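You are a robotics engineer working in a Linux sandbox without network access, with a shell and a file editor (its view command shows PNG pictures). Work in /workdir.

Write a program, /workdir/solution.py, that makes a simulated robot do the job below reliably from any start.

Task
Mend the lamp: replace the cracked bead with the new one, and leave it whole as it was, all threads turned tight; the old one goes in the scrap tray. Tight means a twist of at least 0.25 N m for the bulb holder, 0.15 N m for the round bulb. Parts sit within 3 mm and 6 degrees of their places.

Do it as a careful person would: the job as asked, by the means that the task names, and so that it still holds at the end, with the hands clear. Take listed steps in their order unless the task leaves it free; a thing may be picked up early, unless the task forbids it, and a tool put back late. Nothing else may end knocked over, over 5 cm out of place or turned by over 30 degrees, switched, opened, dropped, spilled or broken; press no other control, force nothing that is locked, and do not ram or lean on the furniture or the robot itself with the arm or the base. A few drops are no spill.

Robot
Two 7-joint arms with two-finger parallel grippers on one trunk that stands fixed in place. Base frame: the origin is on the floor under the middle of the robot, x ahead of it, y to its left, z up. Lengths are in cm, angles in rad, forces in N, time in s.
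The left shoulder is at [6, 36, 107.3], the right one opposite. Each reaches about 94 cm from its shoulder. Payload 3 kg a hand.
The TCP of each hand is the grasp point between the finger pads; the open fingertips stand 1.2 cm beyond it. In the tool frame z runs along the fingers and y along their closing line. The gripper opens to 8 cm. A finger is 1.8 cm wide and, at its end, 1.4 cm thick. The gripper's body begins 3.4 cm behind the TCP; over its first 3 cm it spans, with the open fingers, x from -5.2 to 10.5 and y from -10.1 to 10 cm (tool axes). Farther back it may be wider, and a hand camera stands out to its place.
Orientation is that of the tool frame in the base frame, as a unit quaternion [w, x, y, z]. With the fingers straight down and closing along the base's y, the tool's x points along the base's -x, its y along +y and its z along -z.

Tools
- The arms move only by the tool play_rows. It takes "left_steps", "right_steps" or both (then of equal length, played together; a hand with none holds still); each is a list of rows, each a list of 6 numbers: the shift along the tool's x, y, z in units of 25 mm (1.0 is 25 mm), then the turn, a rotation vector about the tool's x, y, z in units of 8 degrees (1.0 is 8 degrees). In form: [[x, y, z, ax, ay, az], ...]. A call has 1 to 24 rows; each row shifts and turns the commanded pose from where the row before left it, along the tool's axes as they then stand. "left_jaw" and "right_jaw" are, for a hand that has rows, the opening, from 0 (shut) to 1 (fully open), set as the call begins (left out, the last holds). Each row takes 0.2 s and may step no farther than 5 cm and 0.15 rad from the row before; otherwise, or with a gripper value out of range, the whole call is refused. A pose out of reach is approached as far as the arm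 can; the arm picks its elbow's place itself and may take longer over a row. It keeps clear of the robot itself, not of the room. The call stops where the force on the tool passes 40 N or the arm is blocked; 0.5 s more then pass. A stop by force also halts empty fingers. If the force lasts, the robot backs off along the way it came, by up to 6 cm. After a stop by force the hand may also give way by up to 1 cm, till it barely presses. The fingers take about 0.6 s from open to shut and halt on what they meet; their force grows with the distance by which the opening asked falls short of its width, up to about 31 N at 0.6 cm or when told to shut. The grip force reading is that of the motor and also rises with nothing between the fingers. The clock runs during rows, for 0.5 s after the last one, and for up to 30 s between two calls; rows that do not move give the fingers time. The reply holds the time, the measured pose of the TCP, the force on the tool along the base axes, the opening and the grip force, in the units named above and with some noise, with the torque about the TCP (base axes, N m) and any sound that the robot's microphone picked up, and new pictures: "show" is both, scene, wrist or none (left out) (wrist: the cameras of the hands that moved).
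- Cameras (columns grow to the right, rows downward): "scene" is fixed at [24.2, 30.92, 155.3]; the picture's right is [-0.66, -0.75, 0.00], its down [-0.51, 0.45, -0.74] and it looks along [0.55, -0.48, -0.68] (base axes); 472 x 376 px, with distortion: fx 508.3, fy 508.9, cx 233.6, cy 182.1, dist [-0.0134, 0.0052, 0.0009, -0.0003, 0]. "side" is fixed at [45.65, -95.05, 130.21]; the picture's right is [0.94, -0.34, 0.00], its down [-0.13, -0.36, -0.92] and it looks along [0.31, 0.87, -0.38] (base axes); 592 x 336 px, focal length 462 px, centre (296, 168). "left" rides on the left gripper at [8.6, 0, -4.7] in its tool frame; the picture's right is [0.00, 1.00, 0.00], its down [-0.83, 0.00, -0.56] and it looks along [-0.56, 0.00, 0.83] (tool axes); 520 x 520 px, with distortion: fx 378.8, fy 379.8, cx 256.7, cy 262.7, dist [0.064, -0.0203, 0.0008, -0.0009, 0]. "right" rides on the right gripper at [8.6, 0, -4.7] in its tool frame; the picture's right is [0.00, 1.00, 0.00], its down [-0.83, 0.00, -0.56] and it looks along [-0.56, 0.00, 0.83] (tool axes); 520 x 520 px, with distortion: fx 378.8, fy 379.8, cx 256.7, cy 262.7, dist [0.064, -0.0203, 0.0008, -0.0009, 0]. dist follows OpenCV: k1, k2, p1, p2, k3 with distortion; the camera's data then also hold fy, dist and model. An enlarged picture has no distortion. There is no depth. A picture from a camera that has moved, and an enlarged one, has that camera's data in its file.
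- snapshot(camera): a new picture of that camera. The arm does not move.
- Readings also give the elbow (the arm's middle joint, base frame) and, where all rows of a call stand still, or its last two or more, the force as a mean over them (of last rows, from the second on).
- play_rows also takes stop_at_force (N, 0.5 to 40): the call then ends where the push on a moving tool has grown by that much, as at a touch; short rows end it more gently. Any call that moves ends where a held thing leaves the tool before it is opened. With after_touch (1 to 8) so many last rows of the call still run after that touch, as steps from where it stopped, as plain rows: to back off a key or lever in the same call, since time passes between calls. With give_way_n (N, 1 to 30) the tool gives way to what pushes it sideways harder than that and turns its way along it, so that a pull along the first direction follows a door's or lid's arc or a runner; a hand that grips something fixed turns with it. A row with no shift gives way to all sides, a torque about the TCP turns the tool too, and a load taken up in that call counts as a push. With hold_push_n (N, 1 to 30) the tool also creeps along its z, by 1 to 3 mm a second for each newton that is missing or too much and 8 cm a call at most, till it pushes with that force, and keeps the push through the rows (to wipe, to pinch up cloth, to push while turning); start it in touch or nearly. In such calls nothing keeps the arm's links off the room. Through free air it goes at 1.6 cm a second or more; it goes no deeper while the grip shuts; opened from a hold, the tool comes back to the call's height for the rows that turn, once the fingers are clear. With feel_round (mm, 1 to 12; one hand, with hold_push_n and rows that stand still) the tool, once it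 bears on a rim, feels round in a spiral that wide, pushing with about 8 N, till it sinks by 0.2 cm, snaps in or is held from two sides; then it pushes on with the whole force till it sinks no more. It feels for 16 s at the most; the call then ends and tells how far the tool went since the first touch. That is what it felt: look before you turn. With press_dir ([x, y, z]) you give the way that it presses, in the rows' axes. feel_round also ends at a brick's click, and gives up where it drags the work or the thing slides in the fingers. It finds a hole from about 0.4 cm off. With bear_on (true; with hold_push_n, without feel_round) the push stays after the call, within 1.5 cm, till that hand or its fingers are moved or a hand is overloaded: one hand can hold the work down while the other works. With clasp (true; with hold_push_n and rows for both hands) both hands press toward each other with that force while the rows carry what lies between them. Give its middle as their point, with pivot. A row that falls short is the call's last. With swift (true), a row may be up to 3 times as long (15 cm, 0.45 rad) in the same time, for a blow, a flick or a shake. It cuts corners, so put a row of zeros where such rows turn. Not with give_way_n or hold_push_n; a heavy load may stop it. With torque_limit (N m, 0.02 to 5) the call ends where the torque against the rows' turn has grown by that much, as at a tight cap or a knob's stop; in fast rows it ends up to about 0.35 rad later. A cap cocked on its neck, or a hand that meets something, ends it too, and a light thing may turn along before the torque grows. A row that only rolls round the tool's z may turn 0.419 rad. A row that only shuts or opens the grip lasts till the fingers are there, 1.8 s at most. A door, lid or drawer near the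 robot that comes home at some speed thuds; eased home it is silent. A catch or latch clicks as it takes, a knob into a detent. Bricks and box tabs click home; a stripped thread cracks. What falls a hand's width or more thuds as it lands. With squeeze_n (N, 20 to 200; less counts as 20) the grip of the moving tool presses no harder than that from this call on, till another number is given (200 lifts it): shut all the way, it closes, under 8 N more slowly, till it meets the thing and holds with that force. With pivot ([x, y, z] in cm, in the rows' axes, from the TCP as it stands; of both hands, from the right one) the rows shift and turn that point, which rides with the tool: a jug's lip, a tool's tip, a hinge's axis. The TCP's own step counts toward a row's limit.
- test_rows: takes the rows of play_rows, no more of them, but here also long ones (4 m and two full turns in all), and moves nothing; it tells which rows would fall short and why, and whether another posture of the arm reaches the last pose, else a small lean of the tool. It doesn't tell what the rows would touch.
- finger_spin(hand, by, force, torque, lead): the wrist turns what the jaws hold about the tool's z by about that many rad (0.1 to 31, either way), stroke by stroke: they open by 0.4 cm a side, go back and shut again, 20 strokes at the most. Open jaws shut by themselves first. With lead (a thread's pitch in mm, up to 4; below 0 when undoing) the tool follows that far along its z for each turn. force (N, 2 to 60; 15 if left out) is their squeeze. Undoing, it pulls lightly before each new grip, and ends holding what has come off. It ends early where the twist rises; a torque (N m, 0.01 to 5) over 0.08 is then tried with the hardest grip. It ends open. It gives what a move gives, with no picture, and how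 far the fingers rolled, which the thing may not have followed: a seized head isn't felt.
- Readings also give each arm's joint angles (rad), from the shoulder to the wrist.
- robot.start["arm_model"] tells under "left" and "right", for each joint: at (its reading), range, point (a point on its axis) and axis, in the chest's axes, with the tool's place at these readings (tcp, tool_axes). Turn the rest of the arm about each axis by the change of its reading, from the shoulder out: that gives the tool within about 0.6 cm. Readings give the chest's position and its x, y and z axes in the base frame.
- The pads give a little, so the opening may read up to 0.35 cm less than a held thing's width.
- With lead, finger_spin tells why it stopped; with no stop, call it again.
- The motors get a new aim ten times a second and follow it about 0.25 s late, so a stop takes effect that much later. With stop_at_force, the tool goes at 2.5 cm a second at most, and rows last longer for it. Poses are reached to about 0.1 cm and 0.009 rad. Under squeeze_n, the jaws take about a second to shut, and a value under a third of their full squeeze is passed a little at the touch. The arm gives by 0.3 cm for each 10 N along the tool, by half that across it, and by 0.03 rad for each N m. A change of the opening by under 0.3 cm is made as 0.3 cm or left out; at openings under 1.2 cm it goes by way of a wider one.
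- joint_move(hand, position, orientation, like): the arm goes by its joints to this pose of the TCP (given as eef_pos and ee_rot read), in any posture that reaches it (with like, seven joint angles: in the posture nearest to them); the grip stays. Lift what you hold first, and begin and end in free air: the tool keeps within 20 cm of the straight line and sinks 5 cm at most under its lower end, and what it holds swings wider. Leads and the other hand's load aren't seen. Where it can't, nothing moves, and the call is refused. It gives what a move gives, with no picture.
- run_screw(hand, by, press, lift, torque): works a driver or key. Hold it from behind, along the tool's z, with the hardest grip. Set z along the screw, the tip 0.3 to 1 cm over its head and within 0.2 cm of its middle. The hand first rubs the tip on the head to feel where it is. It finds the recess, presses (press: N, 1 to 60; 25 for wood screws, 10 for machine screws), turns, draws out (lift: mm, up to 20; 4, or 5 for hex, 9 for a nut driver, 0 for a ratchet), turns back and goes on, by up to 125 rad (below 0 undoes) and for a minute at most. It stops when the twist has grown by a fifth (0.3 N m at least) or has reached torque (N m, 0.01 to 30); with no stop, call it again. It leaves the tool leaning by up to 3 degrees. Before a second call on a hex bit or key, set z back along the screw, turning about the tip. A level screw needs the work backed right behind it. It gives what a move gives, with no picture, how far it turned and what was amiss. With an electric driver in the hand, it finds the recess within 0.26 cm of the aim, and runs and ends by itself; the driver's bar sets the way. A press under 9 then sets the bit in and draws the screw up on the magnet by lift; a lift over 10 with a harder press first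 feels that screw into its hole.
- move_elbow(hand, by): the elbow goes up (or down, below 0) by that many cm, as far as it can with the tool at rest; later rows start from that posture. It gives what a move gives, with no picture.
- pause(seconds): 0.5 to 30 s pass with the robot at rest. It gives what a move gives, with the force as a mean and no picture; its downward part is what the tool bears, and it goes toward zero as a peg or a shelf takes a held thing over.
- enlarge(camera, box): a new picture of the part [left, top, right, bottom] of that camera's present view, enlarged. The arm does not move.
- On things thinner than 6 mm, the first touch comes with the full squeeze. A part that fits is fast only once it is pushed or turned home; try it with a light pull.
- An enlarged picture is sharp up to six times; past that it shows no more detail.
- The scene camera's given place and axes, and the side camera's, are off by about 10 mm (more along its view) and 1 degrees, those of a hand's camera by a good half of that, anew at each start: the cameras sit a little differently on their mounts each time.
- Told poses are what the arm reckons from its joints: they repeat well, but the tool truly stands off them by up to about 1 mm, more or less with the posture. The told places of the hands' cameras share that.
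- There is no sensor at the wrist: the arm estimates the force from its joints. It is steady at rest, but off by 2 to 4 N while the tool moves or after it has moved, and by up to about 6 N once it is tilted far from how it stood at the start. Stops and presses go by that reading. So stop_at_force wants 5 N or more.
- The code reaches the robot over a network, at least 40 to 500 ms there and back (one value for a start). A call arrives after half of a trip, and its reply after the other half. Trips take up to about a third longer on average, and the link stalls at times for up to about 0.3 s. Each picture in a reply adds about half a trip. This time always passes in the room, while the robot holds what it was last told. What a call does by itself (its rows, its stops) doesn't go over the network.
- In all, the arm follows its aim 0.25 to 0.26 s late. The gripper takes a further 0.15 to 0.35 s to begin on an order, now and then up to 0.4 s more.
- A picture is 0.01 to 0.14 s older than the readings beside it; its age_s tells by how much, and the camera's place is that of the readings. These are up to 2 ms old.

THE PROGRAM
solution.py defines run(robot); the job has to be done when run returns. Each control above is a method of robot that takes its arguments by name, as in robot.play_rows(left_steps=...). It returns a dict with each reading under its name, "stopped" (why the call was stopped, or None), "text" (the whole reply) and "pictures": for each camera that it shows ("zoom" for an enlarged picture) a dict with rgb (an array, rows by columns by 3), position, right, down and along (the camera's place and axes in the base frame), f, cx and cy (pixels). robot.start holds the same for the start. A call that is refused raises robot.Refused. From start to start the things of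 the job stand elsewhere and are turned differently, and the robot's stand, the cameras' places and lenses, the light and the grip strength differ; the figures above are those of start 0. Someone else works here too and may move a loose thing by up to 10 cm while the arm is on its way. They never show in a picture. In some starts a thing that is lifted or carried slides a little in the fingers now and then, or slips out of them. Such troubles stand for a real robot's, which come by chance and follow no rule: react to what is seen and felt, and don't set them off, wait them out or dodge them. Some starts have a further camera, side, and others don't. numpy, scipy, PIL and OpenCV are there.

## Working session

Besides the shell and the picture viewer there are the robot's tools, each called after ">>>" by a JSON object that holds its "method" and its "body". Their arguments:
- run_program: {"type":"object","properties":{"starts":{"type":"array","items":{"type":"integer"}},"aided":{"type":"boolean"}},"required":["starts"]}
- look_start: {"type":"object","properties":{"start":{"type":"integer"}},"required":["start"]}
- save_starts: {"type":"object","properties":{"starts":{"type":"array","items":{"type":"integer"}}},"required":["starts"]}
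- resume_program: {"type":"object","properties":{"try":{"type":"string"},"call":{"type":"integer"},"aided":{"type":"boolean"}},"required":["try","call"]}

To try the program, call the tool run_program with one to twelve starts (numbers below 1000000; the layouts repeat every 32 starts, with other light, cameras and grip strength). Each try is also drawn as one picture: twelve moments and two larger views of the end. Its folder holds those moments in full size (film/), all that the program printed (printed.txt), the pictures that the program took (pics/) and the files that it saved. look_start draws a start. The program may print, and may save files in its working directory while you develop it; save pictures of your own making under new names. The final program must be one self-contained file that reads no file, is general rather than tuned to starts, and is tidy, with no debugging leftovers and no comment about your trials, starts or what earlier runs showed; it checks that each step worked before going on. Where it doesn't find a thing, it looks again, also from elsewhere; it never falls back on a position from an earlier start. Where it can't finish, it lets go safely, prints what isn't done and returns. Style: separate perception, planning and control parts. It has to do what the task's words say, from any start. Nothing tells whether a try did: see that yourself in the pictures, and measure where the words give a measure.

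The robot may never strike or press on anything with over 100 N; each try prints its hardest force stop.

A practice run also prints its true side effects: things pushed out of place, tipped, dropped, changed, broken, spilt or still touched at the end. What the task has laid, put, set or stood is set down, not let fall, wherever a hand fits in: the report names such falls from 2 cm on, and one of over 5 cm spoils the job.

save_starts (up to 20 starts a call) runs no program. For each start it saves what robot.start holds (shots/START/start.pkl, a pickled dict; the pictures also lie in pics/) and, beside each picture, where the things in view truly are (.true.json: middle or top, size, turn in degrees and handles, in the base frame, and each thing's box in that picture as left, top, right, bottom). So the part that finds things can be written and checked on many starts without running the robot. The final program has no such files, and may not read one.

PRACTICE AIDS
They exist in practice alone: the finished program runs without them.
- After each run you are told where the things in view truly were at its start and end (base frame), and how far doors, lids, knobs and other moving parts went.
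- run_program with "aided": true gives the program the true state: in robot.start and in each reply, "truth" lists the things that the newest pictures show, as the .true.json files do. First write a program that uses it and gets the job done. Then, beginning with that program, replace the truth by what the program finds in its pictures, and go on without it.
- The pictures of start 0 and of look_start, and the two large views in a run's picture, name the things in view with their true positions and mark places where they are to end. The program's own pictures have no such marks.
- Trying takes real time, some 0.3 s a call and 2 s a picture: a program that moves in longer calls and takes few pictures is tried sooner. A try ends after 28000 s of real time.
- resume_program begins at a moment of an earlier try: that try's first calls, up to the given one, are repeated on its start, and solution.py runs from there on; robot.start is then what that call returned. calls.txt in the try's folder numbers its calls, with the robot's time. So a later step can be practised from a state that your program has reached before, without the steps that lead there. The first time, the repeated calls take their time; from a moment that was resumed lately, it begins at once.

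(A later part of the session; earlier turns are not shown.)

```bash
# ======================================================================================
# Control
# ======================================================================================

MAX_ROWS = 24


class Arm:
    """One arm: its readings, the pose it was last told, what it holds, and its basic moves."""

    def __init__(self, robot, side):
        self.robot, self.side = robot, side
        self.model, self.camera = Kinematics(robot.start, side), Camera()
        self.read(robot.start)
        self.aim = self.pose.copy()
        self.resting = False
        self.held = None
        self.grasp = None       # the held part's axes and place in the tool frame
        self.fallen = 0.0       # its tilt when it was taken

    def heading(self, point):
        way = np.asarray(point)[..., :2] - self.model.shoulder[:2]
        return np.arctan2(way[..., 1], way[..., 0])

    def read(self, reply):
        def reading(name):
            return np.array(reply[f'{self.side}_{name}'], float)

        self.reply = reply
        self.joints, self.width = reading('joint angles'), float(reading('width'))
        self.force = reading('mean force' if f'{self.side}_mean force' in reply else 'wrist_force')
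        self.twist = reading('moment')[2]
        position, axes = reading('eef_pos'), Rotation.from_quat(np.roll(reading('ee_rot'), -1)).as_matrix()
        self.pose = pose_of(position, axes @ FINGERS_DOWN, self.heading(position) + self.model.outward * self.joints[6])

    # ---- the held part

    def hold(self, part, place):
        """Note that the part is in the fingers and has this pose now."""
        axes = axes_of(self.pose)
        self.held = part
        self.grasp = axes.T @ frame_of(np.r_[place[:5], self.pose[5]]), axes.T @ (place[:3] - self.pose[:3])

    def load(self):
        """The held part's pose."""
        axes = axes_of(self.pose)
        return pose_of(self.pose[:3] + axes @ self.grasp[1], axes @ self.grasp[0], self.pose[5])

    def tool_for(self, place):
        """The tool's pose (or poses) that has the held part at this one."""
        axes = frame_of(place) @ self.grasp[0].T
        return pose_of(place[..., :3] - axes @ self.grasp[1], axes @ FINGERS_DOWN, place[..., 5])

    # ---- moves

    def play(self, poses, opening=None, **options):
        """Go through the poses, one to a row. Returns why the call was stopped, if it was."""
        rows, last = [], self.aim
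        for pose in poses:
            axes = axes_of(last)
            turn = Rotation.from_matrix(axes.T @ axes_of(pose)).as_rotvec()
            rows.append(np.round(np.r_[axes.T @ (pose - last)[:3] / 2.5, turn / np.radians(8)], 6).tolist())
            last = pose
        if opening is not None:
            options[f'{self.side}_jaw'] = float(np.clip(opening / 8, 0, 1))
        try:
            self.read(self.robot.play_rows(**{f'{self.side}_steps': rows}, **options))
        except self.robot.Refused as refusal:
            raise Trouble(f'a move of the {self.side} arm was refused: {refusal}') from None
        stopped = self.reply['stopped']
        self.aim = np.array(self.pose if stopped or 'hold_push_n' in options else last)
        if self.held and self.width < self.held.width - 0.9:
            part, self.held = self.held, None
            raise Trouble(f'the {part.name} slipped out of the fingers')
        return stopped

    def move(self, *corners, opening=None):
        """Through free air, easing in and out at each corner."""
        calls, last = [[]], self.aim
        for corner in corners:
            change = corner - last
            rows = max(np.linalg.norm(change[:3]) / 2.8, (np.hypot(*change[3:5]) + abs(change[5])) / 0.09)
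            pieces = int(rows // (MAX_ROWS - 1)) + 1
            share = np.arange(1, int(rows / pieces) + 2) / (int(rows / pieces) + 1)
            for piece in range(pieces):
                if len(calls[-1]) + len(share) > MAX_ROWS:
                    calls.append([])
                calls[-1] += list(last + np.outer(piece + share ** 2 * (3 - 2 * share), change) / pieces)
            last = corner
        self.resting = False
        for poses in calls:
            stopped = self.play(poses, opening)
            if stopped:
                raise Trouble(f'the {self.side} arm was stopped on its way: {stopped}')
        if np.linalg.norm((self.pose - self.aim)[:3]) > 0.4:
            self.aim = self.pose.copy()

    def settle(self, goal, within=0.1):
        """Move to the goal and take out what error is left."""
        self.move(goal)
        for _ in range(2):
            error = (goal - self.pose)[:3]
            if np.linalg.norm(error) > within:
                self.play([shifted(self.aim, error)] * 2)

    def feel_toward(self, goal, step, force=6.0):
        """Go straight to the goal in short steps. True if something was met before it."""
        change = goal - self.aim
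        count = int(max(np.linalg.norm(change[:3]) / step, np.linalg.norm(change[3:]) / 0.05)) + 1
        poses = list(np.linspace(self.aim, goal, count + 1)[1:])
        for first in range(0, count, MAX_ROWS):
            if self.play(poses[first:first + MAX_ROWS], stop_at_force=force):
                return True
        return False

    def lower(self, goal, beyond=0.9):
        """Lower the held part till it bears, at about the goal. Returns how far above that it ended."""
        if self.pose[2] > goal[2] + 1.3:
            self.feel_toward(shifted(goal, UP), 0.4, 8)
        for _ in range(3):
            if not self.feel_toward(shifted(goal, -beyond * UP), 0.1, 5) or self.pose[2] < goal[2] + 0.3:
                break
        return self.pose[2] - goal[2]

    def nudge(self, by):
        self.play([shifted(self.aim, by)] * 3)

    def set_opening(self, opening):
        self.play([self.aim], opening)

    def roll(self, angle, rise=0.0, **options):
        """Spin about the fingers' axis, anticlockwise seen from above."""
        goal = self.aim + [0, 0, rise, 0, 0, angle]
        return self.play(np.linspace(self.aim, goal, int(abs(angle) / 0.38) + 2)[1:], **options)

    def press(self, force, unloaded):
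        """Bear down with this force, and with none sideways."""
        for _ in range(8):
            load = self.force - unloaded
            if abs(load[2] - force) < 0.05 * force + 1.9:
                return
            self.nudge([load[0] / 120, load[1] / 120, np.clip((load[2] - force) / 22, -0.4, 0.4)])

    def take_view(self):
        self.play([self.aim], show='wrist')
        return View(self.camera, self.reply['pictures'][self.side], self.pose, self.width)


E
cat > src/40_job.py <<'E'
class Workspace:
    """Brings the arms to the table, one at a time, and lets them look for things."""

    # Views of the lamp for the camera's calibration: x, y, height over the lamp's top, pitch, spin.
    ROUNDS = [(-3, 0, 11, 0, 0), (-5, 0, 6, -0.45, 0), (0, 0, 5, 0, -1.2), (0, 0, 6, 0, 0.4),
              (0, 0, 5, 0, 1.7), (0, 0, 7, 0, 3.0), (-4, 0, 8, 0.4, 3.0)]

    def __init__(self, robot):
        self.right, self.left = Arm(robot, 'right'), Arm(robot, 'left')
        self.active = self.right
        self.scene = Scene(stack=[OLD_BEAD, RING, COLLAR, TOP])
        self.eyes, self.planner = Eyes(self.scene), Planner(self.scene)

    def rest(self, arm):
        """Draw the hand up and back, off the table."""
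        if arm.resting:
            return
        x, y, z = arm.model.shoulder
        if self.scene.table:
            gate = self.planner.gate(arm)
            way = [at_height(arm.aim, max(arm.aim[2], gate[2] - 6)), np.r_[gate[:3], arm.aim[3:]]]
        else:
            way = [np.r_[min(arm.aim[0], x + 42), arm.aim[1] + 5 * arm.model.outward, arm.aim[2:]]]
        arm.move(*way, upright([x + 30, 1.25 * y, z + 6]))
        arm.resting = True

    def use(self, arm):
        """Let this arm have the table."""
        if arm is not self.active:
            self.rest(self.active)
            self.active = arm
        if not arm.camera.calibrated:
            views = []
            for _ in range(2):
                views.append(self.look_at(arm, point_on(self.scene.places[BASE], 5), [v.tool for v in views]))
            self.eyes.calibrate(views, 0.1)
            if not arm.camera.calibrated:
                raise Trouble(f'the {arm.side} camera could not be calibrated')

    def travel(self, arm, plan, purpose, opening=None):
        """To just short of the planned pose."""
        if plan.margin < LEAST:
            raise Trouble(f'there is no room to {purpose}')
        arm.move(*self.planner.route(arm, plan.pose), opening=opening)

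    def look(self, arm):
        """A view from where the hand is. It also tells how a held part sits."""
        view = arm.take_view()
        if arm.held:
            arm.hold(arm.held, self.eyes.in_hand(view, arm.held, arm.load()))
            view.foreground += [piece.placed(arm.load()) for piece in SHAPES[arm.held]]
        return view

    def look_at(self, arm, point, taken=()):
        plan = self.planner.vantage(arm, point, taken)
        if plan.margin > LEAST:
            arm.move(*self.planner.route(arm, plan.pose)[:2], plan.pose, opening=None if arm.held else 8)
        return self.look(arm)

    def views_round(self, arm, point):
        """Views from where the hand is, then of the point from three sides, then of the whole table."""
        if not arm.resting:
            yield self.look(arm)
        table, taken = self.scene.table, []
        for _ in range(3):
            yield self.look_at(arm, np.r_[point[:2], table.level + 2], taken)
            taken.append(arm.pose)
        for y in table.left - np.array([10, 30, 50]):
            for x in table.front + np.array([10, 28]):
                yield self.look_at(arm, np.array([x, y, table.level]))
                yield self.look_at(arm, np.array([x, y, table.level]), [arm.pose])

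    def locate(self, arm, part, around=None):
        """Find a thing anew. True if the hand did not have to move for it."""
        if around is None:
            around = self.scene.things().get(part, self.scene.places[BASE])
        for count, view in enumerate(self.views_round(arm, around)):
            if self.eyes.spot(view, part, around):
                return count == 0
        raise Trouble(f'the {part.name} is nowhere to be seen')

    def survey(self):
        """Find the lamp, calibrate the right camera on it, find the rest and map the table."""
        arm, scene, eyes = self.right, self.scene, self.eyes
        self.rest(self.left)
        views = []
        for ahead, across in ((46, 2), (46, 32), (40, 17), (40, -14)):
            arm.move(upright(arm.model.shoulder + [ahead, across, 11]), opening=8)
            views.append(self.look(arm))
            if len(views) > 1 and eyes.find_lamp(views):
                break
        else:
            raise Trouble('the lamp is nowhere to be seen')
        for x, y, height, pitch, spin in self.ROUNDS:
            lamp = scene.places[BASE]
            way = Rotation.from_rotvec(UP * arm.heading(lamp))
            frame = (way * Rotation.from_euler('ZY', [spin, pitch])).as_matrix()
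            point = np.r_[lamp[:2], scene.lamp_top() + height] + way.apply([x, y, 0])
            arm.move(pose_of(point, frame, arm.heading(lamp) + spin))
            views.append(self.look(arm))
            eyes.calibrate(views, 1.5)
        if not arm.camera.calibrated:
            raise Trouble('the right camera could not be calibrated')
        eyes.map_table(views)
        for part in (TRAY, NEW_BEAD):
            if not any(eyes.spot(view, part, scene.places[BASE]) for view in views[::-1]):
                self.locate(arm, part)
        eyes.map_table(views)


class Thread:
    """Turns the lamp's top by its bulb, stroke by stroke."""

    STROKE = np.radians(190)
    RISE = 0.1 / (2 * np.pi)        # cm for each rad
    STEP = np.radians(7)
    TIGHT = 0.42                    # N m: well over what is asked, for the reading is rough

    def __init__(self, space):
        self.space, self.arm, self.scene = space, space.right, space.scene
        self.length = 0.0           # how far the top was undone and still on its thread
        self.turned = 0.0           # how far it has been done up again
        self.tight = False

    def regrip(self, spin):
        """Open, turn the hand to this spin from its heading and take the bulb. Returns the unloaded force."""
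        arm = self.arm
        arm.held = None
        arm.set_opening(TOP.width + 1.2)
        spin += arm.heading(arm.pose)
        arm.roll(spin - arm.aim[5])
        self.space.eyes.follow_base(arm.take_view())
        arm.settle(upright(point_on(self.scene.seat(TOP), TOP.grip - 0.1), spin))
        unloaded = arm.force
        arm.set_opening(0)
        if abs(arm.width + 0.2 - TOP.width) > 0.45:
            raise Trouble('the fingers missed the bulb')
        return unloaded

    def holds(self, unloaded):
        """Pull lightly: does the top stay down?"""
        arm = self.arm
        arm.press(0, unloaded)
        lifted = shifted(arm.aim, UP)
        for _ in range(3):
            if not arm.feel_toward(lifted, 0.08, 5.5):
                return arm.force[2] - unloaded[2] < -8
            if arm.pose[2] < lifted[2] - 0.75:
                break
        return True

    def undo(self):
        """Unscrew the top. It ends in the fingers, just off its thread."""
        arm = self.arm
        self.length, self.turned = max(self.length - self.turned, 0) if self.turned else self.length, 0.0
        for _ in range(16):
            unloaded = self.regrip(-0.85)
            arm.hold(TOP, shifted(self.scene.seat(TOP), UP * self.length * self.RISE))
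            arm.press(6, unloaded)
            arm.roll(self.STROKE, self.STROKE * self.RISE)
            if not self.holds(unloaded):
                return
            self.length += self.STROKE
            arm.press(0, unloaded)
        arm.held = None
        raise Trouble('the bulb holder does not come off')

    def do_up(self):
        """Screw the top on: briskly as far as the thread is known to run free, then by feel."""
        arm = self.arm
        while self.turned < self.length - 0.5:
            unloaded = self.regrip(self.STROKE - 0.85)
            arm.press(6, unloaded)
            angle = min(self.STROKE, self.length - 0.4 - self.turned)
            arm.roll(-angle, -angle * self.RISE)
            self.turned += angle
            arm.nudge(UP * (arm.pose[2] - arm.aim[2]))
        for _ in range(5):
            unloaded = self.regrip(2.9)
            # The push keeps the lamp's foot from turning along.
            arm.press(23, unloaded)
            twists = [arm.twist]
            while not self.tight and len(twists) * self.STEP < 4.2:
                arm.roll(-self.STEP)
                self.turned += self.STEP
                twists.append(arm.twist)
                rise = np.array(twists) - np.mean(twists[:max(1, len(twists) - 8)][-8:])
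                self.tight = rise[-2:].mean() > self.TIGHT or rise[-5:].mean() > 0.78 * self.TIGHT
            arm.roll(0.03 * self.tight)
            arm.nudge(UP * (arm.pose[2] - arm.aim[2]))
            if self.tight:
                return
        raise Trouble('the bulb holder does not get tight')


class Hands:
    """Takes parts and puts them down."""

    def __init__(self, space, thread):
        self.space, self.thread = space, thread
        self.scene, self.planner = space.scene, space.planner
        self.part = None            # the one last handled

    def reach_for(self, arm, part, for_rod=False):
        """Bring the open fingers round the part."""
        self.part = part
        for _ in range(5):
            planned = self.scene.place(part)
            plan = self.planner.grip(arm, part, for_rod)
            self.space.travel(arm, plan, f'take the {part.name}', part.width + 1.6)
            if not self.space.locate(arm, part):
                continue
            error = point_on(self.scene.place(part), part.grip) - point_on(planned, part.grip)
            if np.linalg.norm(error) > 0.8 or np.linalg.norm((self.scene.place(part) - planned)[3:5]) > 0.2:
                continue
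            goal = shifted(plan.pose, error)
            arm.move(backed_off(goal, APPROACH))
            if not arm.feel_toward(goal, 0.45, 8):
                return arm.settle(goal)
            if np.linalg.norm((arm.pose - goal)[:3]) < 0.3:
                return arm.move(at_height(goal, arm.pose[2] + 0.1))
            arm.move(backed_off(goal, APPROACH))
        raise Trouble(f'the fingers did not get round the {part.name}')

    def take(self, arm, part, for_rod=False):
        scene = self.scene
        self.space.use(arm)
        self.reach_for(arm, part, for_rod)
        place = scene.place(part)
        arm.fallen = tilt_of(place)
        if part is TOP and part in scene.stack:
            self.thread.undo()
        else:
            arm.hold(part, place)
            arm.held = None
            arm.set_opening(0)
            if abs(arm.width + 0.2 - part.width) > 0.45:
                raise Trouble(f'the fingers missed the {part.name}')
            arm.held = part
        scene.forget(part)
        self.lift(arm)
        self.space.look(arm)

    def lift(self, arm):
        """Raise the held part off the table, or up over the rod's tip."""
        place, tip = arm.load(), self.scene.rod_tip()
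        rise = max(tip[2] + 1.0 - place[2], 0) if apart(place, tip) < 1.0 else 1.5
        goal = shifted(arm.aim, rise * UP)
        if all(arm.feel_toward(goal, 0.4, 8) for _ in range(2)):
            raise Trouble(f'the {arm.held.name} is stuck')

    def let_go(self, arm, gap=1.4):
        """Open the fingers, draw back, and see where the part is."""
        part, place = arm.held, arm.load()
        arm.held = None
        arm.set_opening(part.width + gap)
        arm.move(backed_off(arm.aim, APPROACH))
        self.space.locate(arm, part, place)

    def set_aside(self, arm, users):
        """Stand the held part on a free spot that the given arms reach."""
        part, tried = arm.held, []
        for _ in range(3):
            plan = self.planner.setting_aside(arm, users, tried)
            self.space.travel(arm, plan, f'set the {part.name} down')
            self.space.look(arm)
            place = arm.load()
            goal = shifted(plan.pose, 0)
            goal[2] = arm.pose[2] - solid(part, place)[:, 2].min() + self.scene.table.level
            arm.move(shifted(goal, 3 * UP))
            if arm.lower(goal) < 0.6:
                return self.let_go(arm)
            tried.append(goal)
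        raise Trouble(f'something is in the way wherever the {part.name} is to stand')

    def discard(self, arm):
        """Lay the cracked bead in the tray."""
        scene = self.scene
        for _ in range(4):
            planned = scene.places[TRAY]
            plan = self.planner.discarding(arm)
            self.space.travel(arm, Plan(shifted(plan.pose, 3 * UP), plan.margin), 'reach the scrap tray')
            if self.space.locate(arm, TRAY) and apart(scene.places[TRAY], planned) < 1.0:
                goal = shifted(plan.pose, (scene.places[TRAY] - planned)[:3])
                goal[2] = arm.pose[2] - solid(OLD_BEAD, arm.load())[:, 2].min() + scene.table.level + TRAY_FLOOR
                arm.move(shifted(goal, 3 * UP))
                if arm.lower(goal) < 0.8:
                    return self.let_go(arm, 0.6)
        raise Trouble('the cracked bead did not go into the scrap tray')

    def thread_on(self, arm, spin):
        """Bring the held part down over the rod's tip. True if the rod went in."""
        tip = self.scene.rod_tip()
        arm.settle(arm.tool_for(upright(tip + 0.8 * UP, spin)))
        goal = shifted(arm.aim, -2.0 * UP)
        for _ in range(3):
            if not arm.feel_toward(goal, 0.1, 5) or arm.load()[2] < tip[2] + 0.15:
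                break
        if arm.load()[2] > tip[2] - 0.27:
            down = (-UP @ axes_of(arm.aim)).round(3).tolist()
            arm.play([arm.aim] * 3, hold_push_n=6, feel_round=5, press_dir=down)
        return arm.load()[2] < tip[2] - 0.27

    def put_on_rod(self, arm):
        scene, part = self.scene, arm.held
        for _ in range(4):
            plan = self.planner.mounting(arm)
            over = shifted(plan.pose, UP * (scene.rod_tip()[2] + 0.8 - scene.seat()[2]))
            self.space.travel(arm, Plan(over, plan.margin), f'put the {part.name} on the rod')
            if self.space.locate(arm, BASE) and self.thread_on(arm, arm.load()[5]):
                break
        else:
            raise Trouble(f'the {part.name} did not find the rod')
        if part is not TOP:
            seated = shifted(arm.aim, UP * (scene.seat()[2] - arm.load()[2]))
            short = self.planner.rise_for_rod(shifted(seated, -0.5 * UP))
            if arm.lower(shifted(seated, UP * max(short - 0.5, 0)), max(0.5 - short, 0)) > 0.6:
                raise Trouble(f'the {part.name} did not go down to its seat')
        self.let_go(arm)

    def recover(self):
        """After a mishap: put down what is held, draw back, and find the part again."""
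        arm, scene, part = self.space.active, self.scene, self.part
        if arm.held:
            try:
                self.lift(arm)
                return self.set_aside(arm, [arm])
            except Trouble:
                if arm.held:
                    arm.feel_toward(at_height(arm.aim, scene.table.level + 1.3), 0.2, 6)
                    arm.held = None
        if part is not None and not arm.resting:
            fell = arm.pose
            arm.set_opening(max(arm.width + 0.6, part.width + 1.6))
            arm.move(backed_off(arm.aim, APPROACH))
            self.space.locate(arm, part, scene.things().get(part, fell))


class Job:
    """Decides from the state of the lamp what is to be done next."""

    MENDED = [NEW_BEAD, RING, COLLAR, TOP]
    MISHAPS = 14

    def __init__(self, robot):
        self.space = Workspace(robot)
        self.thread = Thread(self.space)
        self.hands = Hands(self.space, self.thread)
        self.scene, self.planner = self.space.scene, self.space.planner
        self.right, self.left = self.space.right, self.space.left
        self.checked = False

    def scrapped(self):
        place = self.scene.places.get(OLD_BEAD)
        return place is not None and self.scene.in_tray(place)

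    def next_step(self):
        """What is to be done next, in words and as a function; None when the job is done."""
        scene, stack = self.scene, self.scene.stack
        if scene.table is None or not self.right.camera.calibrated:
            return 'finding the things', self.space.survey
        for part in (*self.MENDED, OLD_BEAD, TRAY):
            if scene.place(part) is None:
                return f'finding the {part.name}', lambda: self.space.locate(self.space.active, part)
        if stack != self.MENDED[:len(stack)] and stack[-1] is not OLD_BEAD:
            return f'taking the {stack[-1].name} off', lambda: self.move_aside(self.right, stack[-1], [self.right])
        if not self.scrapped():
            return 'putting the cracked bead in the scrap tray', self.scrap
        if stack != self.MENDED:
            part = self.MENDED[len(stack)]
            return f'putting the {part.name} on', lambda: self.mount(part)
        if not self.thread.tight:
            return 'turning the top tight', self.tighten
        return None if self.checked else ('the last check', self.check)

    def move_aside(self, arm, part, users):
        self.hands.take(arm, part)
        self.hands.set_aside(arm, users)

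    def abler(self, plan_for):
        """The arm with more room for something, the right one if it has enough, and its margin."""
        right = plan_for(self.right).margin
        left = plan_for(self.left).margin if right < FAIR else -np.inf
        return (self.left, left) if left > right else (self.right, right)

    def scrap(self):
        giver, _ = self.abler(self.planner.discarding)
        if OLD_BEAD in self.scene.stack:
            taker = self.right
        elif self.planner.grip(giver, OLD_BEAD).margin > LEAST:
            taker = giver
        else:
            taker, _ = self.abler(lambda arm: self.planner.grip(arm, OLD_BEAD))
        self.hands.take(taker, OLD_BEAD)
        if taker is giver:
            self.hands.discard(giver)
        else:
            self.hands.set_aside(taker, [self.right, self.left])

    def mount(self, part):
        fallen = tilt_of(self.scene.place(part)) > 0.3
        direct = -np.inf if fallen else self.planner.grip(self.right, part, for_rod=True).margin
        if direct < FAIR:
            arm, margin = self.abler(lambda arm: self.planner.grip(arm, part))
            if margin > direct + 0.4:
                return self.move_aside(arm, part, {arm, self.right})
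        self.hands.take(self.right, part, for_rod=True)
        self.hands.put_on_rod(self.right)

    def tighten(self):
        arm = self.right
        self.space.use(arm)
        self.hands.reach_for(arm, TOP)
        self.thread.do_up()
        arm.set_opening(TOP.width + 1.4)
        arm.move(backed_off(arm.aim, APPROACH))

    def check(self):
        """See that the top is right down on the collar, and that the cracked bead is still in the tray."""
        arm, scene = self.right, self.scene
        self.space.use(arm)
        for view in self.space.views_round(arm, scene.places[BASE]):
            top = self.space.eyes.follow_base(view) and self.space.eyes.on_rod(view, TOP)
            if isinstance(top, np.ndarray):
                break
        else:
            raise Trouble('the lamp is not seen whole')
        if top[2] > scene.seat(TOP)[2] + 0.25:
            self.thread.tight = False
            raise Trouble('the top is not right down on the collar')
        self.checked = True

    def run(self):
        """Work till the job is done or too much has gone wrong. Returns what is left undone, or None."""
        mishaps = []
        while (step := self.next_step()) and len(mishaps) < self.MISHAPS:
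            try:
                step[1]()
            except Trouble as trouble:
                mishaps.append(f'{step[0]}: {trouble}')
                try:
                    self.hands.recover()
                except Trouble as further:
                    mishaps.append(f'{step[0]}: {further}')
                if mishaps.count(mishaps[-1]) > 3:
                    break
        return mishaps[-1] if self.next_step() else None


def run(robot):
    job = Job(robot)
    undone = job.run()
    try:
        job.space.rest(job.space.active)
    except Trouble as trouble:
        print(f'The hand could not be drawn back: {trouble}')
    print(f'Not done, stopped at {undone}.' if undone else 'The lamp is mended and the cracked bead is in the tray.')
E
cat > dev/hooks.py <<'E'


import builtins as _b, json as _json, functools as _ft, traceback as _tb, time as _time
np.set_printoptions(precision=2,suppress=True,linewidth=200)
_LOG=open('log.txt','w'); _IDX=open('index.jsonl','w')
TRUE_NAME={NEW_BEAD:'new bead',OLD_BEAD:'cracked bead',RING:'brass ring',COLLAR:'black collar',TOP:'bulb holder',BASE:'orange bead',TRAY:'scrap'}
def log(*a): _b.print(*a,file=_LOG,flush=True)
class DEV:
    truth={}; label=[]; n=0; t=0; last={}; job=None; before=[]
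def _fmt(a):
    if isinstance(a,Part): return a.name
    if isinstance(a,Arm): return a.side
    if isinstance(a,Plan): return f'Plan({a.pose} m{a.margin:.1f})'
    if isinstance(a,Sighting): return f'Sight({a.pose} shown {a.shown:.2f} sup {a.support:.2f})'
    if isinstance(a,View): return 'view'
    if isinstance(a,np.ndarray): return str(a) if a.size<10 else f'<{a.shape}>'
    if isinstance(a,(float,np.floating)): return '%.2f'%a
    if isinstance(a,(list,tuple,set)): return '('+', '.join(_fmt(x) for x in list(a)[:4])+')'
    return 'fn' if callable(a) else str(a)[:60]
def _truth(o):
    T=o.get('truth',[]); ob=[t for t in T if t['name']=='orange bead']
    if ob: DEV.truth['orange bead']=ob[0]
    for t in T:
        if t['name']=='brass ring' and ('orange bead' not in DEV.truth or abs(t['centre'][2]-80.1)<0.15 and apart(t['centre'],DEV.truth['orange bead']['centre'])<1): continue
        old=DEV.truth.get(t['name']); DEV.truth[t['name']]=t; c=lambda t:np.array(t.get('centre',t.get('top')))
        if old and t['name'] in('drying tea towel','lamp leaflet','bulb stand','scrap') and np.linalg.norm(c(t)-c(old))>.25: log('   MOVED',t['name'],c(old),'->',c(t))
def _true(part):
    t=DEV.truth.get(TRUE_NAME[part])
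    if t is None: return None
    return np.array([*t['top'][:2],74.]) if part is TRAY else np.array([*t['centre'][:2],74.]) if part is BASE else np.array(t['centre'])
def _err(part,pose):
    t=_true(part)
    if t is None or pose is None: return ''
    return 'ERR %s tilt %d/%s'%(point_on(pose,0 if part in(TRAY,BASE) else 1.7 if part is TOP else part.height/2)-t,np.degrees(tilt_of(pose)),DEV.truth[TRUE_NAME[part]].get('tilt'))
class Spy:
    def __init__(s,r): s.r=r; s.start=r.start; s.Refused=r.Refused; _truth(r.start); DEV.last=r.start
    def __getattr__(s,name):
        f=getattr(s.r,name)
        def g(**k):
            for h in DEV.before: h(s.r,k)
            o=f(**k); DEV.n+=1; _truth(o)
            if 'right_eef_pos' in o:
                DEV.last=o; DEV.t=o['time']; h='left' if 'left_steps' in k or k.get('hand')=='left' else 'right'
                ex=[l for l in o['text'].split('\n') if not l.startswith(('left','right','chest','time','picture','Picture'))]
                now={t['name']:t for t in o.get('truth',[])}; hb=''
                if 'bulb holder' in now and 'marble lamp foot' in now and 87<now['bulb holder']['centre'][2]<89 and 92<o['right_eef_pos'][2]<94.5:
                    hb=' foot %d hold %d z%.1f'%(now['marble lamp foot']['yaw'],(now['bulb holder']['yaw']-now['marble lamp foot']['yaw']+180)%360-180,now['bulb holder']['foot_top_z'][0])
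                log(f"      [{DEV.n}] {DEV.t:.1f} {h[0]} n{len(k.get(h+'_steps',[]))}",' '.join(f'{a}={_fmt(b)}' for a,b in k.items() if 'steps' not in a),np.array(o[h+'_eef_pos']),'F',np.array(o.get(h+'_mean force',o[h+'_wrist_force'])).round(1),'M',o[h+'_moment'][2],'w',o[h+'_width'],'q4 %.2f q7 %.2f'%(o[h+'_joint angles'][3],o[h+'_joint angles'][6])+hb,*(e[:130] for e in ex if 'show' not in k))
            for cam,p in (o.get('pictures') or {}).items():
                J=DEV.job; a=getattr(J,cam,None)
                _IDX.write(_json.dumps(dict(n=DEV.n,label=' / '.join(DEV.label),cam=cam,truth=DEV.truth,read={x:b for x,b in DEV.last.items() if x.startswith(('left','right'))},
                    state=dict(places={p.name:v.tolist() for p,v in J.scene.places.items()},stack=[p.name for p in J.scene.stack],held=a and a.held and [a.held.name,a.load().tolist()],mount=a and a.camera.mount.tolist(),grey=a and a.camera.grey is not None and a.camera.grey.tolist())))+'\n'); _IDX.flush()
            return o
        return g
def _trace(cls,*names,quiet=False):
    for n in names:
        def wrap(f,n=n):
            @_ft.wraps(f)
            def g(self,*a,**k):
                head=' '.join([n,*map(_fmt,a)]); t=_time.process_time()
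                if not quiet: log('>',head)
                DEV.label.append(' '.join([n,*(x.name for x in a if isinstance(x,Part))]))
                try: r=f(self,*a,**k)
                except Exception as e: log(f'! {n}',type(e).__name__,e); raise
                finally: DEV.label.pop()
                ex=''
                if n=='spot': ex=('ROD ' if a[1] in self.scene.stack else '')+f'{self.scene.place(a[1])} '+_err(a[1],self.scene.place(a[1]))
                if n=='in_hand': ex='shift %s '%(r-a[2])[:3]+_err(a[1],r)
                if n=='follow_base': ex=_err(BASE,self.scene.places[BASE])
                if n=='calibrate': ex=f'{a[0][0].camera.mount[:3]} {np.degrees(a[0][0].camera.mount[3:])} {a[0][0].camera.calibrated} '+_err(BASE,self.scene.places[BASE])
                if r is not None or quiet: log('<',head if quiet else n,'=',_fmt(r),ex,'cpu %.1f'%(_time.process_time()-t) if _time.process_time()-t>1 else '')
                return r
            return g
        setattr(cls,n,wrap(getattr(cls,n)))
_trace(Job,'move_aside','scrap','mount','tighten','check')
_trace(Hands,'reach_for','take','lift','let_go','set_aside','discard','thread_on','put_on_rod','recover')
_trace(Thread,'holds','undo','do_up')
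_trace(Workspace,'rest','look_at','locate','survey')
_trace(Eyes,'find_lamp','calibrate','spot','in_hand','follow_base',quiet=True)
_trace(Planner,'grip','mounting','setting_aside','discarding','vantage',quiet=True)
_init=Job.__init__
def _ji(s,r): _init(s,r); DEV.job=s
Job.__init__=_ji
_run=run
def run(robot):
    spy=Spy(robot)
    try:
        _run(spy); DEV.label=['end']; spy.snapshot(camera='scene')
        for n in [*TRUE_NAME.values(),'round bulb','marble lamp foot']:
            t=DEV.truth.get(n)
            if t: log('END',n,t.get('centre',t.get('top')),'tilt',t.get('tilt'),'yaw',t.get('yaw'))
    except Exception: log(_tb.format_exc()); _b.print(_tb.format_exc()[-600:])
E
cat > dev/build.sh <<'E'
#!/bin/bash
cd /workdir
S="src/00_head.py src/10_perception.py src/20_planning.py src/30_control.py src/40_job.py"
case $1 in
 dev) cat $S dev/hooks.py $2 > solution.py;;
 final) cat $S > solution.py;;
esac
python -c "import ast;ast.parse(open('solution.py').read())" && wc -l solution.py
E
dev/build.sh dev; ls shots | head -3; ls shots/0 shots/0/pics; python - <<'E'
import pickle
s=pickle.load(open('/workdir/shots/0/start.pkl','rb')); print(s.keys()); print(s['arm_model']['right']['range'])
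E
```

```text
1647 solution.py
0
1
10
shots/0:
pics
start.pkl

shots/0/pics:
000_left.json
000_left.png
000_left.true.json
000_right.json
000_right.png
000_right.true.json
000_scene.json
000_scene.png
000_scene.true.json
000_side.json
000_side.png
000_side.true.json
dict_keys(['stopped', 'text', 'time', 'left_eef_pos', 'left_ee_rot', 'left_wrist_force', 'left_moment', 'left_width', 'left_grip_force', 'left_joint angles', 'left_elbow', 'right_eef_pos', 'right_ee_rot', 'right_wrist_force', 'right_moment', 'right_width', 'right_grip_force', 'right_joint angles', 'right_elbow', 'chest position', 'chest axes', 'pictures', 'arm_model'])
[[-2.86234, 2.86234], [-1.72788, 1.72788], [-2.86234, 2.86234], [0.10472, 3.03687], [-2.86234, 2.86234], [-0.57596, 3.12414], [-3.64774, 2.07694]]
```

```bash
cd /workdir && ls && wc -l src/*.py dev/*.py && cat src/00_head.py
```

```text
dev
montage.py
old
pics
runs
shots
solution.py
src
start0
tools_summary.py
view
   163 src/00_head.py
   489 src/10_perception.py
   298 src/20_planning.py
   148 src/30_control.py
   457 src/40_job.py
    35 dev/aid_eyes.py
    83 dev/base.py
     9 dev/data.py
    23 dev/e1.py
    10 dev/e10.py
    40 dev/e11.py
    28 dev/e12.py
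    14 dev/e13.py
    19 dev/e14.py
    13 dev/e2.py
    13 dev/e3.py
    14 dev/e4.py
    28 dev/e5.py
    20 dev/e6.py
    25 dev/e7.py
    23 dev/e8.py
    22 dev/e9.py
    92 dev/hooks.py
    10 dev/kin2.py
    18 dev/kin_test.py
    15 dev/layouts.py
    27 dev/off.py
   124 dev/p0.py
    32 dev/p1.py
    25 dev/p2.py
    21 dev/p3.py
    19 dev/p4.py
    41 dev/p5.py
    21 dev/p6.py
    13 dev/p7.py
    19 dev/p8.py
    27 dev/p9.py
     8 dev/p9b.py
    57 dev/study.py
    31 dev/tri.py
    10 dev/troubles.py
  2584 total
"""Mend the bead lamp.

The right hand unscrews the lamp's top (holder, shade and bulb in one piece) and sets it aside
with the collar and the ring, swaps the cracked bead for the new one, builds the lamp up again
and turns it tight. The left hand helps where a part or the tray is beyond the right one's reach.

Lengths are in cm, in the base frame unless said otherwise. A pose is the 6-vector
(x, y, z, lean x, lean y, spin): the thing is spun about the vertical and then leant by a level
rotation vector. With neither, a part stands upright and a hand points down.
"""
from dataclasses import dataclass, field
from functools import cached_property

import cv2
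import numpy as np
from scipy import ndimage
from scipy.optimize import least_squares
from scipy.spatial.transform import Rotation


# ======================================================================================
# The lamp, and shared geometry
# ======================================================================================

@dataclass(frozen=True)
class Part:
    """A round part. Its pose is that of the middle of its underside; heights count from there."""
    name: str
    height: float
    radius: float
    width: float = 0.0      # between the fingers
    grip: float = 0.0       # height of the point that is gripped


NEW_BEAD = Part('new bead', 3.4, 2.3, 4.6, 1.7)
OLD_BEAD = Part('cracked bead', 3.4, 2.3, 4.6, 1.7)
RING = Part('ring', 1.0, 1.4, 2.8, 0.5)
COLLAR = Part('collar', 1.2, 1.2, 2.4, 0.6)
TOP = Part('lamp top', 8.8, 4.6, 4.5, 6.55)
BASE = Part('lamp base', 13.1, 6.3)
TRAY = Part('scrap tray', 2.2, 5.9)

FOOT_HEIGHT = 2.2
BASE_SEAT = 6.6             # where the bead sits on the base
SHADE_HEIGHT = 4.05
TRAY_SIZE = np.array([9.5, 8.5])
TRAY_FLOOR = 0.4
UP = np.array([0.0, 0.0, 1.0])
FINGERS_DOWN = np.diag([-1.0, 1.0, -1.0])


class Trouble(Exception):
    """A step did not work."""


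def unit(v):
    return v / np.maximum(np.linalg.norm(v, axis=-1, keepdims=True), 1e-12)


def frame_of(pose):
    """A part's axes, as columns, at one pose or many."""
    pose = np.asarray(pose, float)
    lean = Rotation.from_rotvec(pose[..., 3:6] * [1, 1, 0])
    spin = Rotation.from_rotvec(pose[..., 3:6] * UP)
    return (lean * spin).as_matrix()


def axes_of(pose):
    """The tool's axes, as columns, at one pose or many."""
    return frame_of(pose) @ FINGERS_DOWN


def lean_toward(axis):
    """The level rotation vector that takes the vertical to this axis."""
    return unit(np.cross(UP, axis))[..., :2] * np.arccos(np.clip(axis[..., 2:], -1, 1))


def pose_of(position, frame, spin_near=0.0):
    """The pose (or poses) with this frame whose spin is nearest to the given one."""
    lean = lean_toward(frame[..., 2])
    back = Rotation.from_rotvec(-np.insert(lean, 2, 0, axis=-1)).as_matrix() @ frame
    spin = np.arctan2(back[..., 1, 0], back[..., 0, 0])
    spin = spin + 2 * np.pi * np.round((spin_near - spin) / (2 * np.pi))
    return np.concatenate([position, lean, spin[..., None]], axis=-1)


def upright(point, spin=0.0):
    return np.array([*point[:3], 0, 0, spin], float)


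def tilt_of(pose):
    return np.hypot(pose[..., 3], pose[..., 4])


def point_on(pose, height):
    """The point at this height on a part's axis."""
    return pose[..., :3] + height * frame_of(pose)[..., 2]


def shifted(pose, by):
    """The pose (or poses), moved by a vector."""
    pose = np.array(pose, float)
    pose[..., :3] += by
    return pose


def at_height(pose, z):
    pose = np.array(pose, float)
    pose[..., 2] = z
    return pose


def backed_off(pose, distance):
    """The tool's pose, drawn back along the fingers."""
    return shifted(pose, -distance * axes_of(pose)[..., 2])


def apart(a, b):
    """The level distance between two points or poses."""
    return np.linalg.norm(np.asarray(a)[..., :2] - np.asarray(b)[..., :2], axis=-1)


@dataclass
class Scene:
    """What is known of the table and of the things on it."""
    table: object = None                            # a TableMap
    places: dict = field(default_factory=dict)      # the pose of each thing that is off the rod
    stack: list = field(default_factory=list)       # the loose parts on the rod, lowest first

    def seat(self, part=None):
        """Where this part sits on the rod, or where the next one will."""
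        below = self.stack[:self.stack.index(part)] if part in self.stack else self.stack
        return shifted(self.places[BASE], UP * (BASE_SEAT + sum(p.height for p in below)))

    def place(self, part):
        return self.seat(part) if part in self.stack else self.places.get(part)

    def things(self):
        """Every part whose place is known, with its pose."""
        return {**self.places, **{part: self.seat(part) for part in self.stack}}

    def forget(self, part):
        self.places.pop(part, None)
        if part in self.stack:
            self.stack.remove(part)

    def level_at(self, point):
        """The height of what a small part rests on here: the lamp's foot, the tray's floor or the table."""
        if apart(point, self.places[BASE]) < BASE.radius - 0.3:
            return self.table.level + FOOT_HEIGHT
        return self.table.level + TRAY_FLOOR * self.in_tray(point)

    def in_tray(self, point):
        tray = self.places.get(TRAY)
        return tray is not None and bool(np.all(np.abs((point[:3] - tray[:3]) @ frame_of(tray))[:2] < TRAY_SIZE / 2))

    def rod_tip(self):
        return point_on(self.places[BASE], BASE.height)

    def lamp_top(self):
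        return max(self.rod_tip()[2], self.seat()[2])
```

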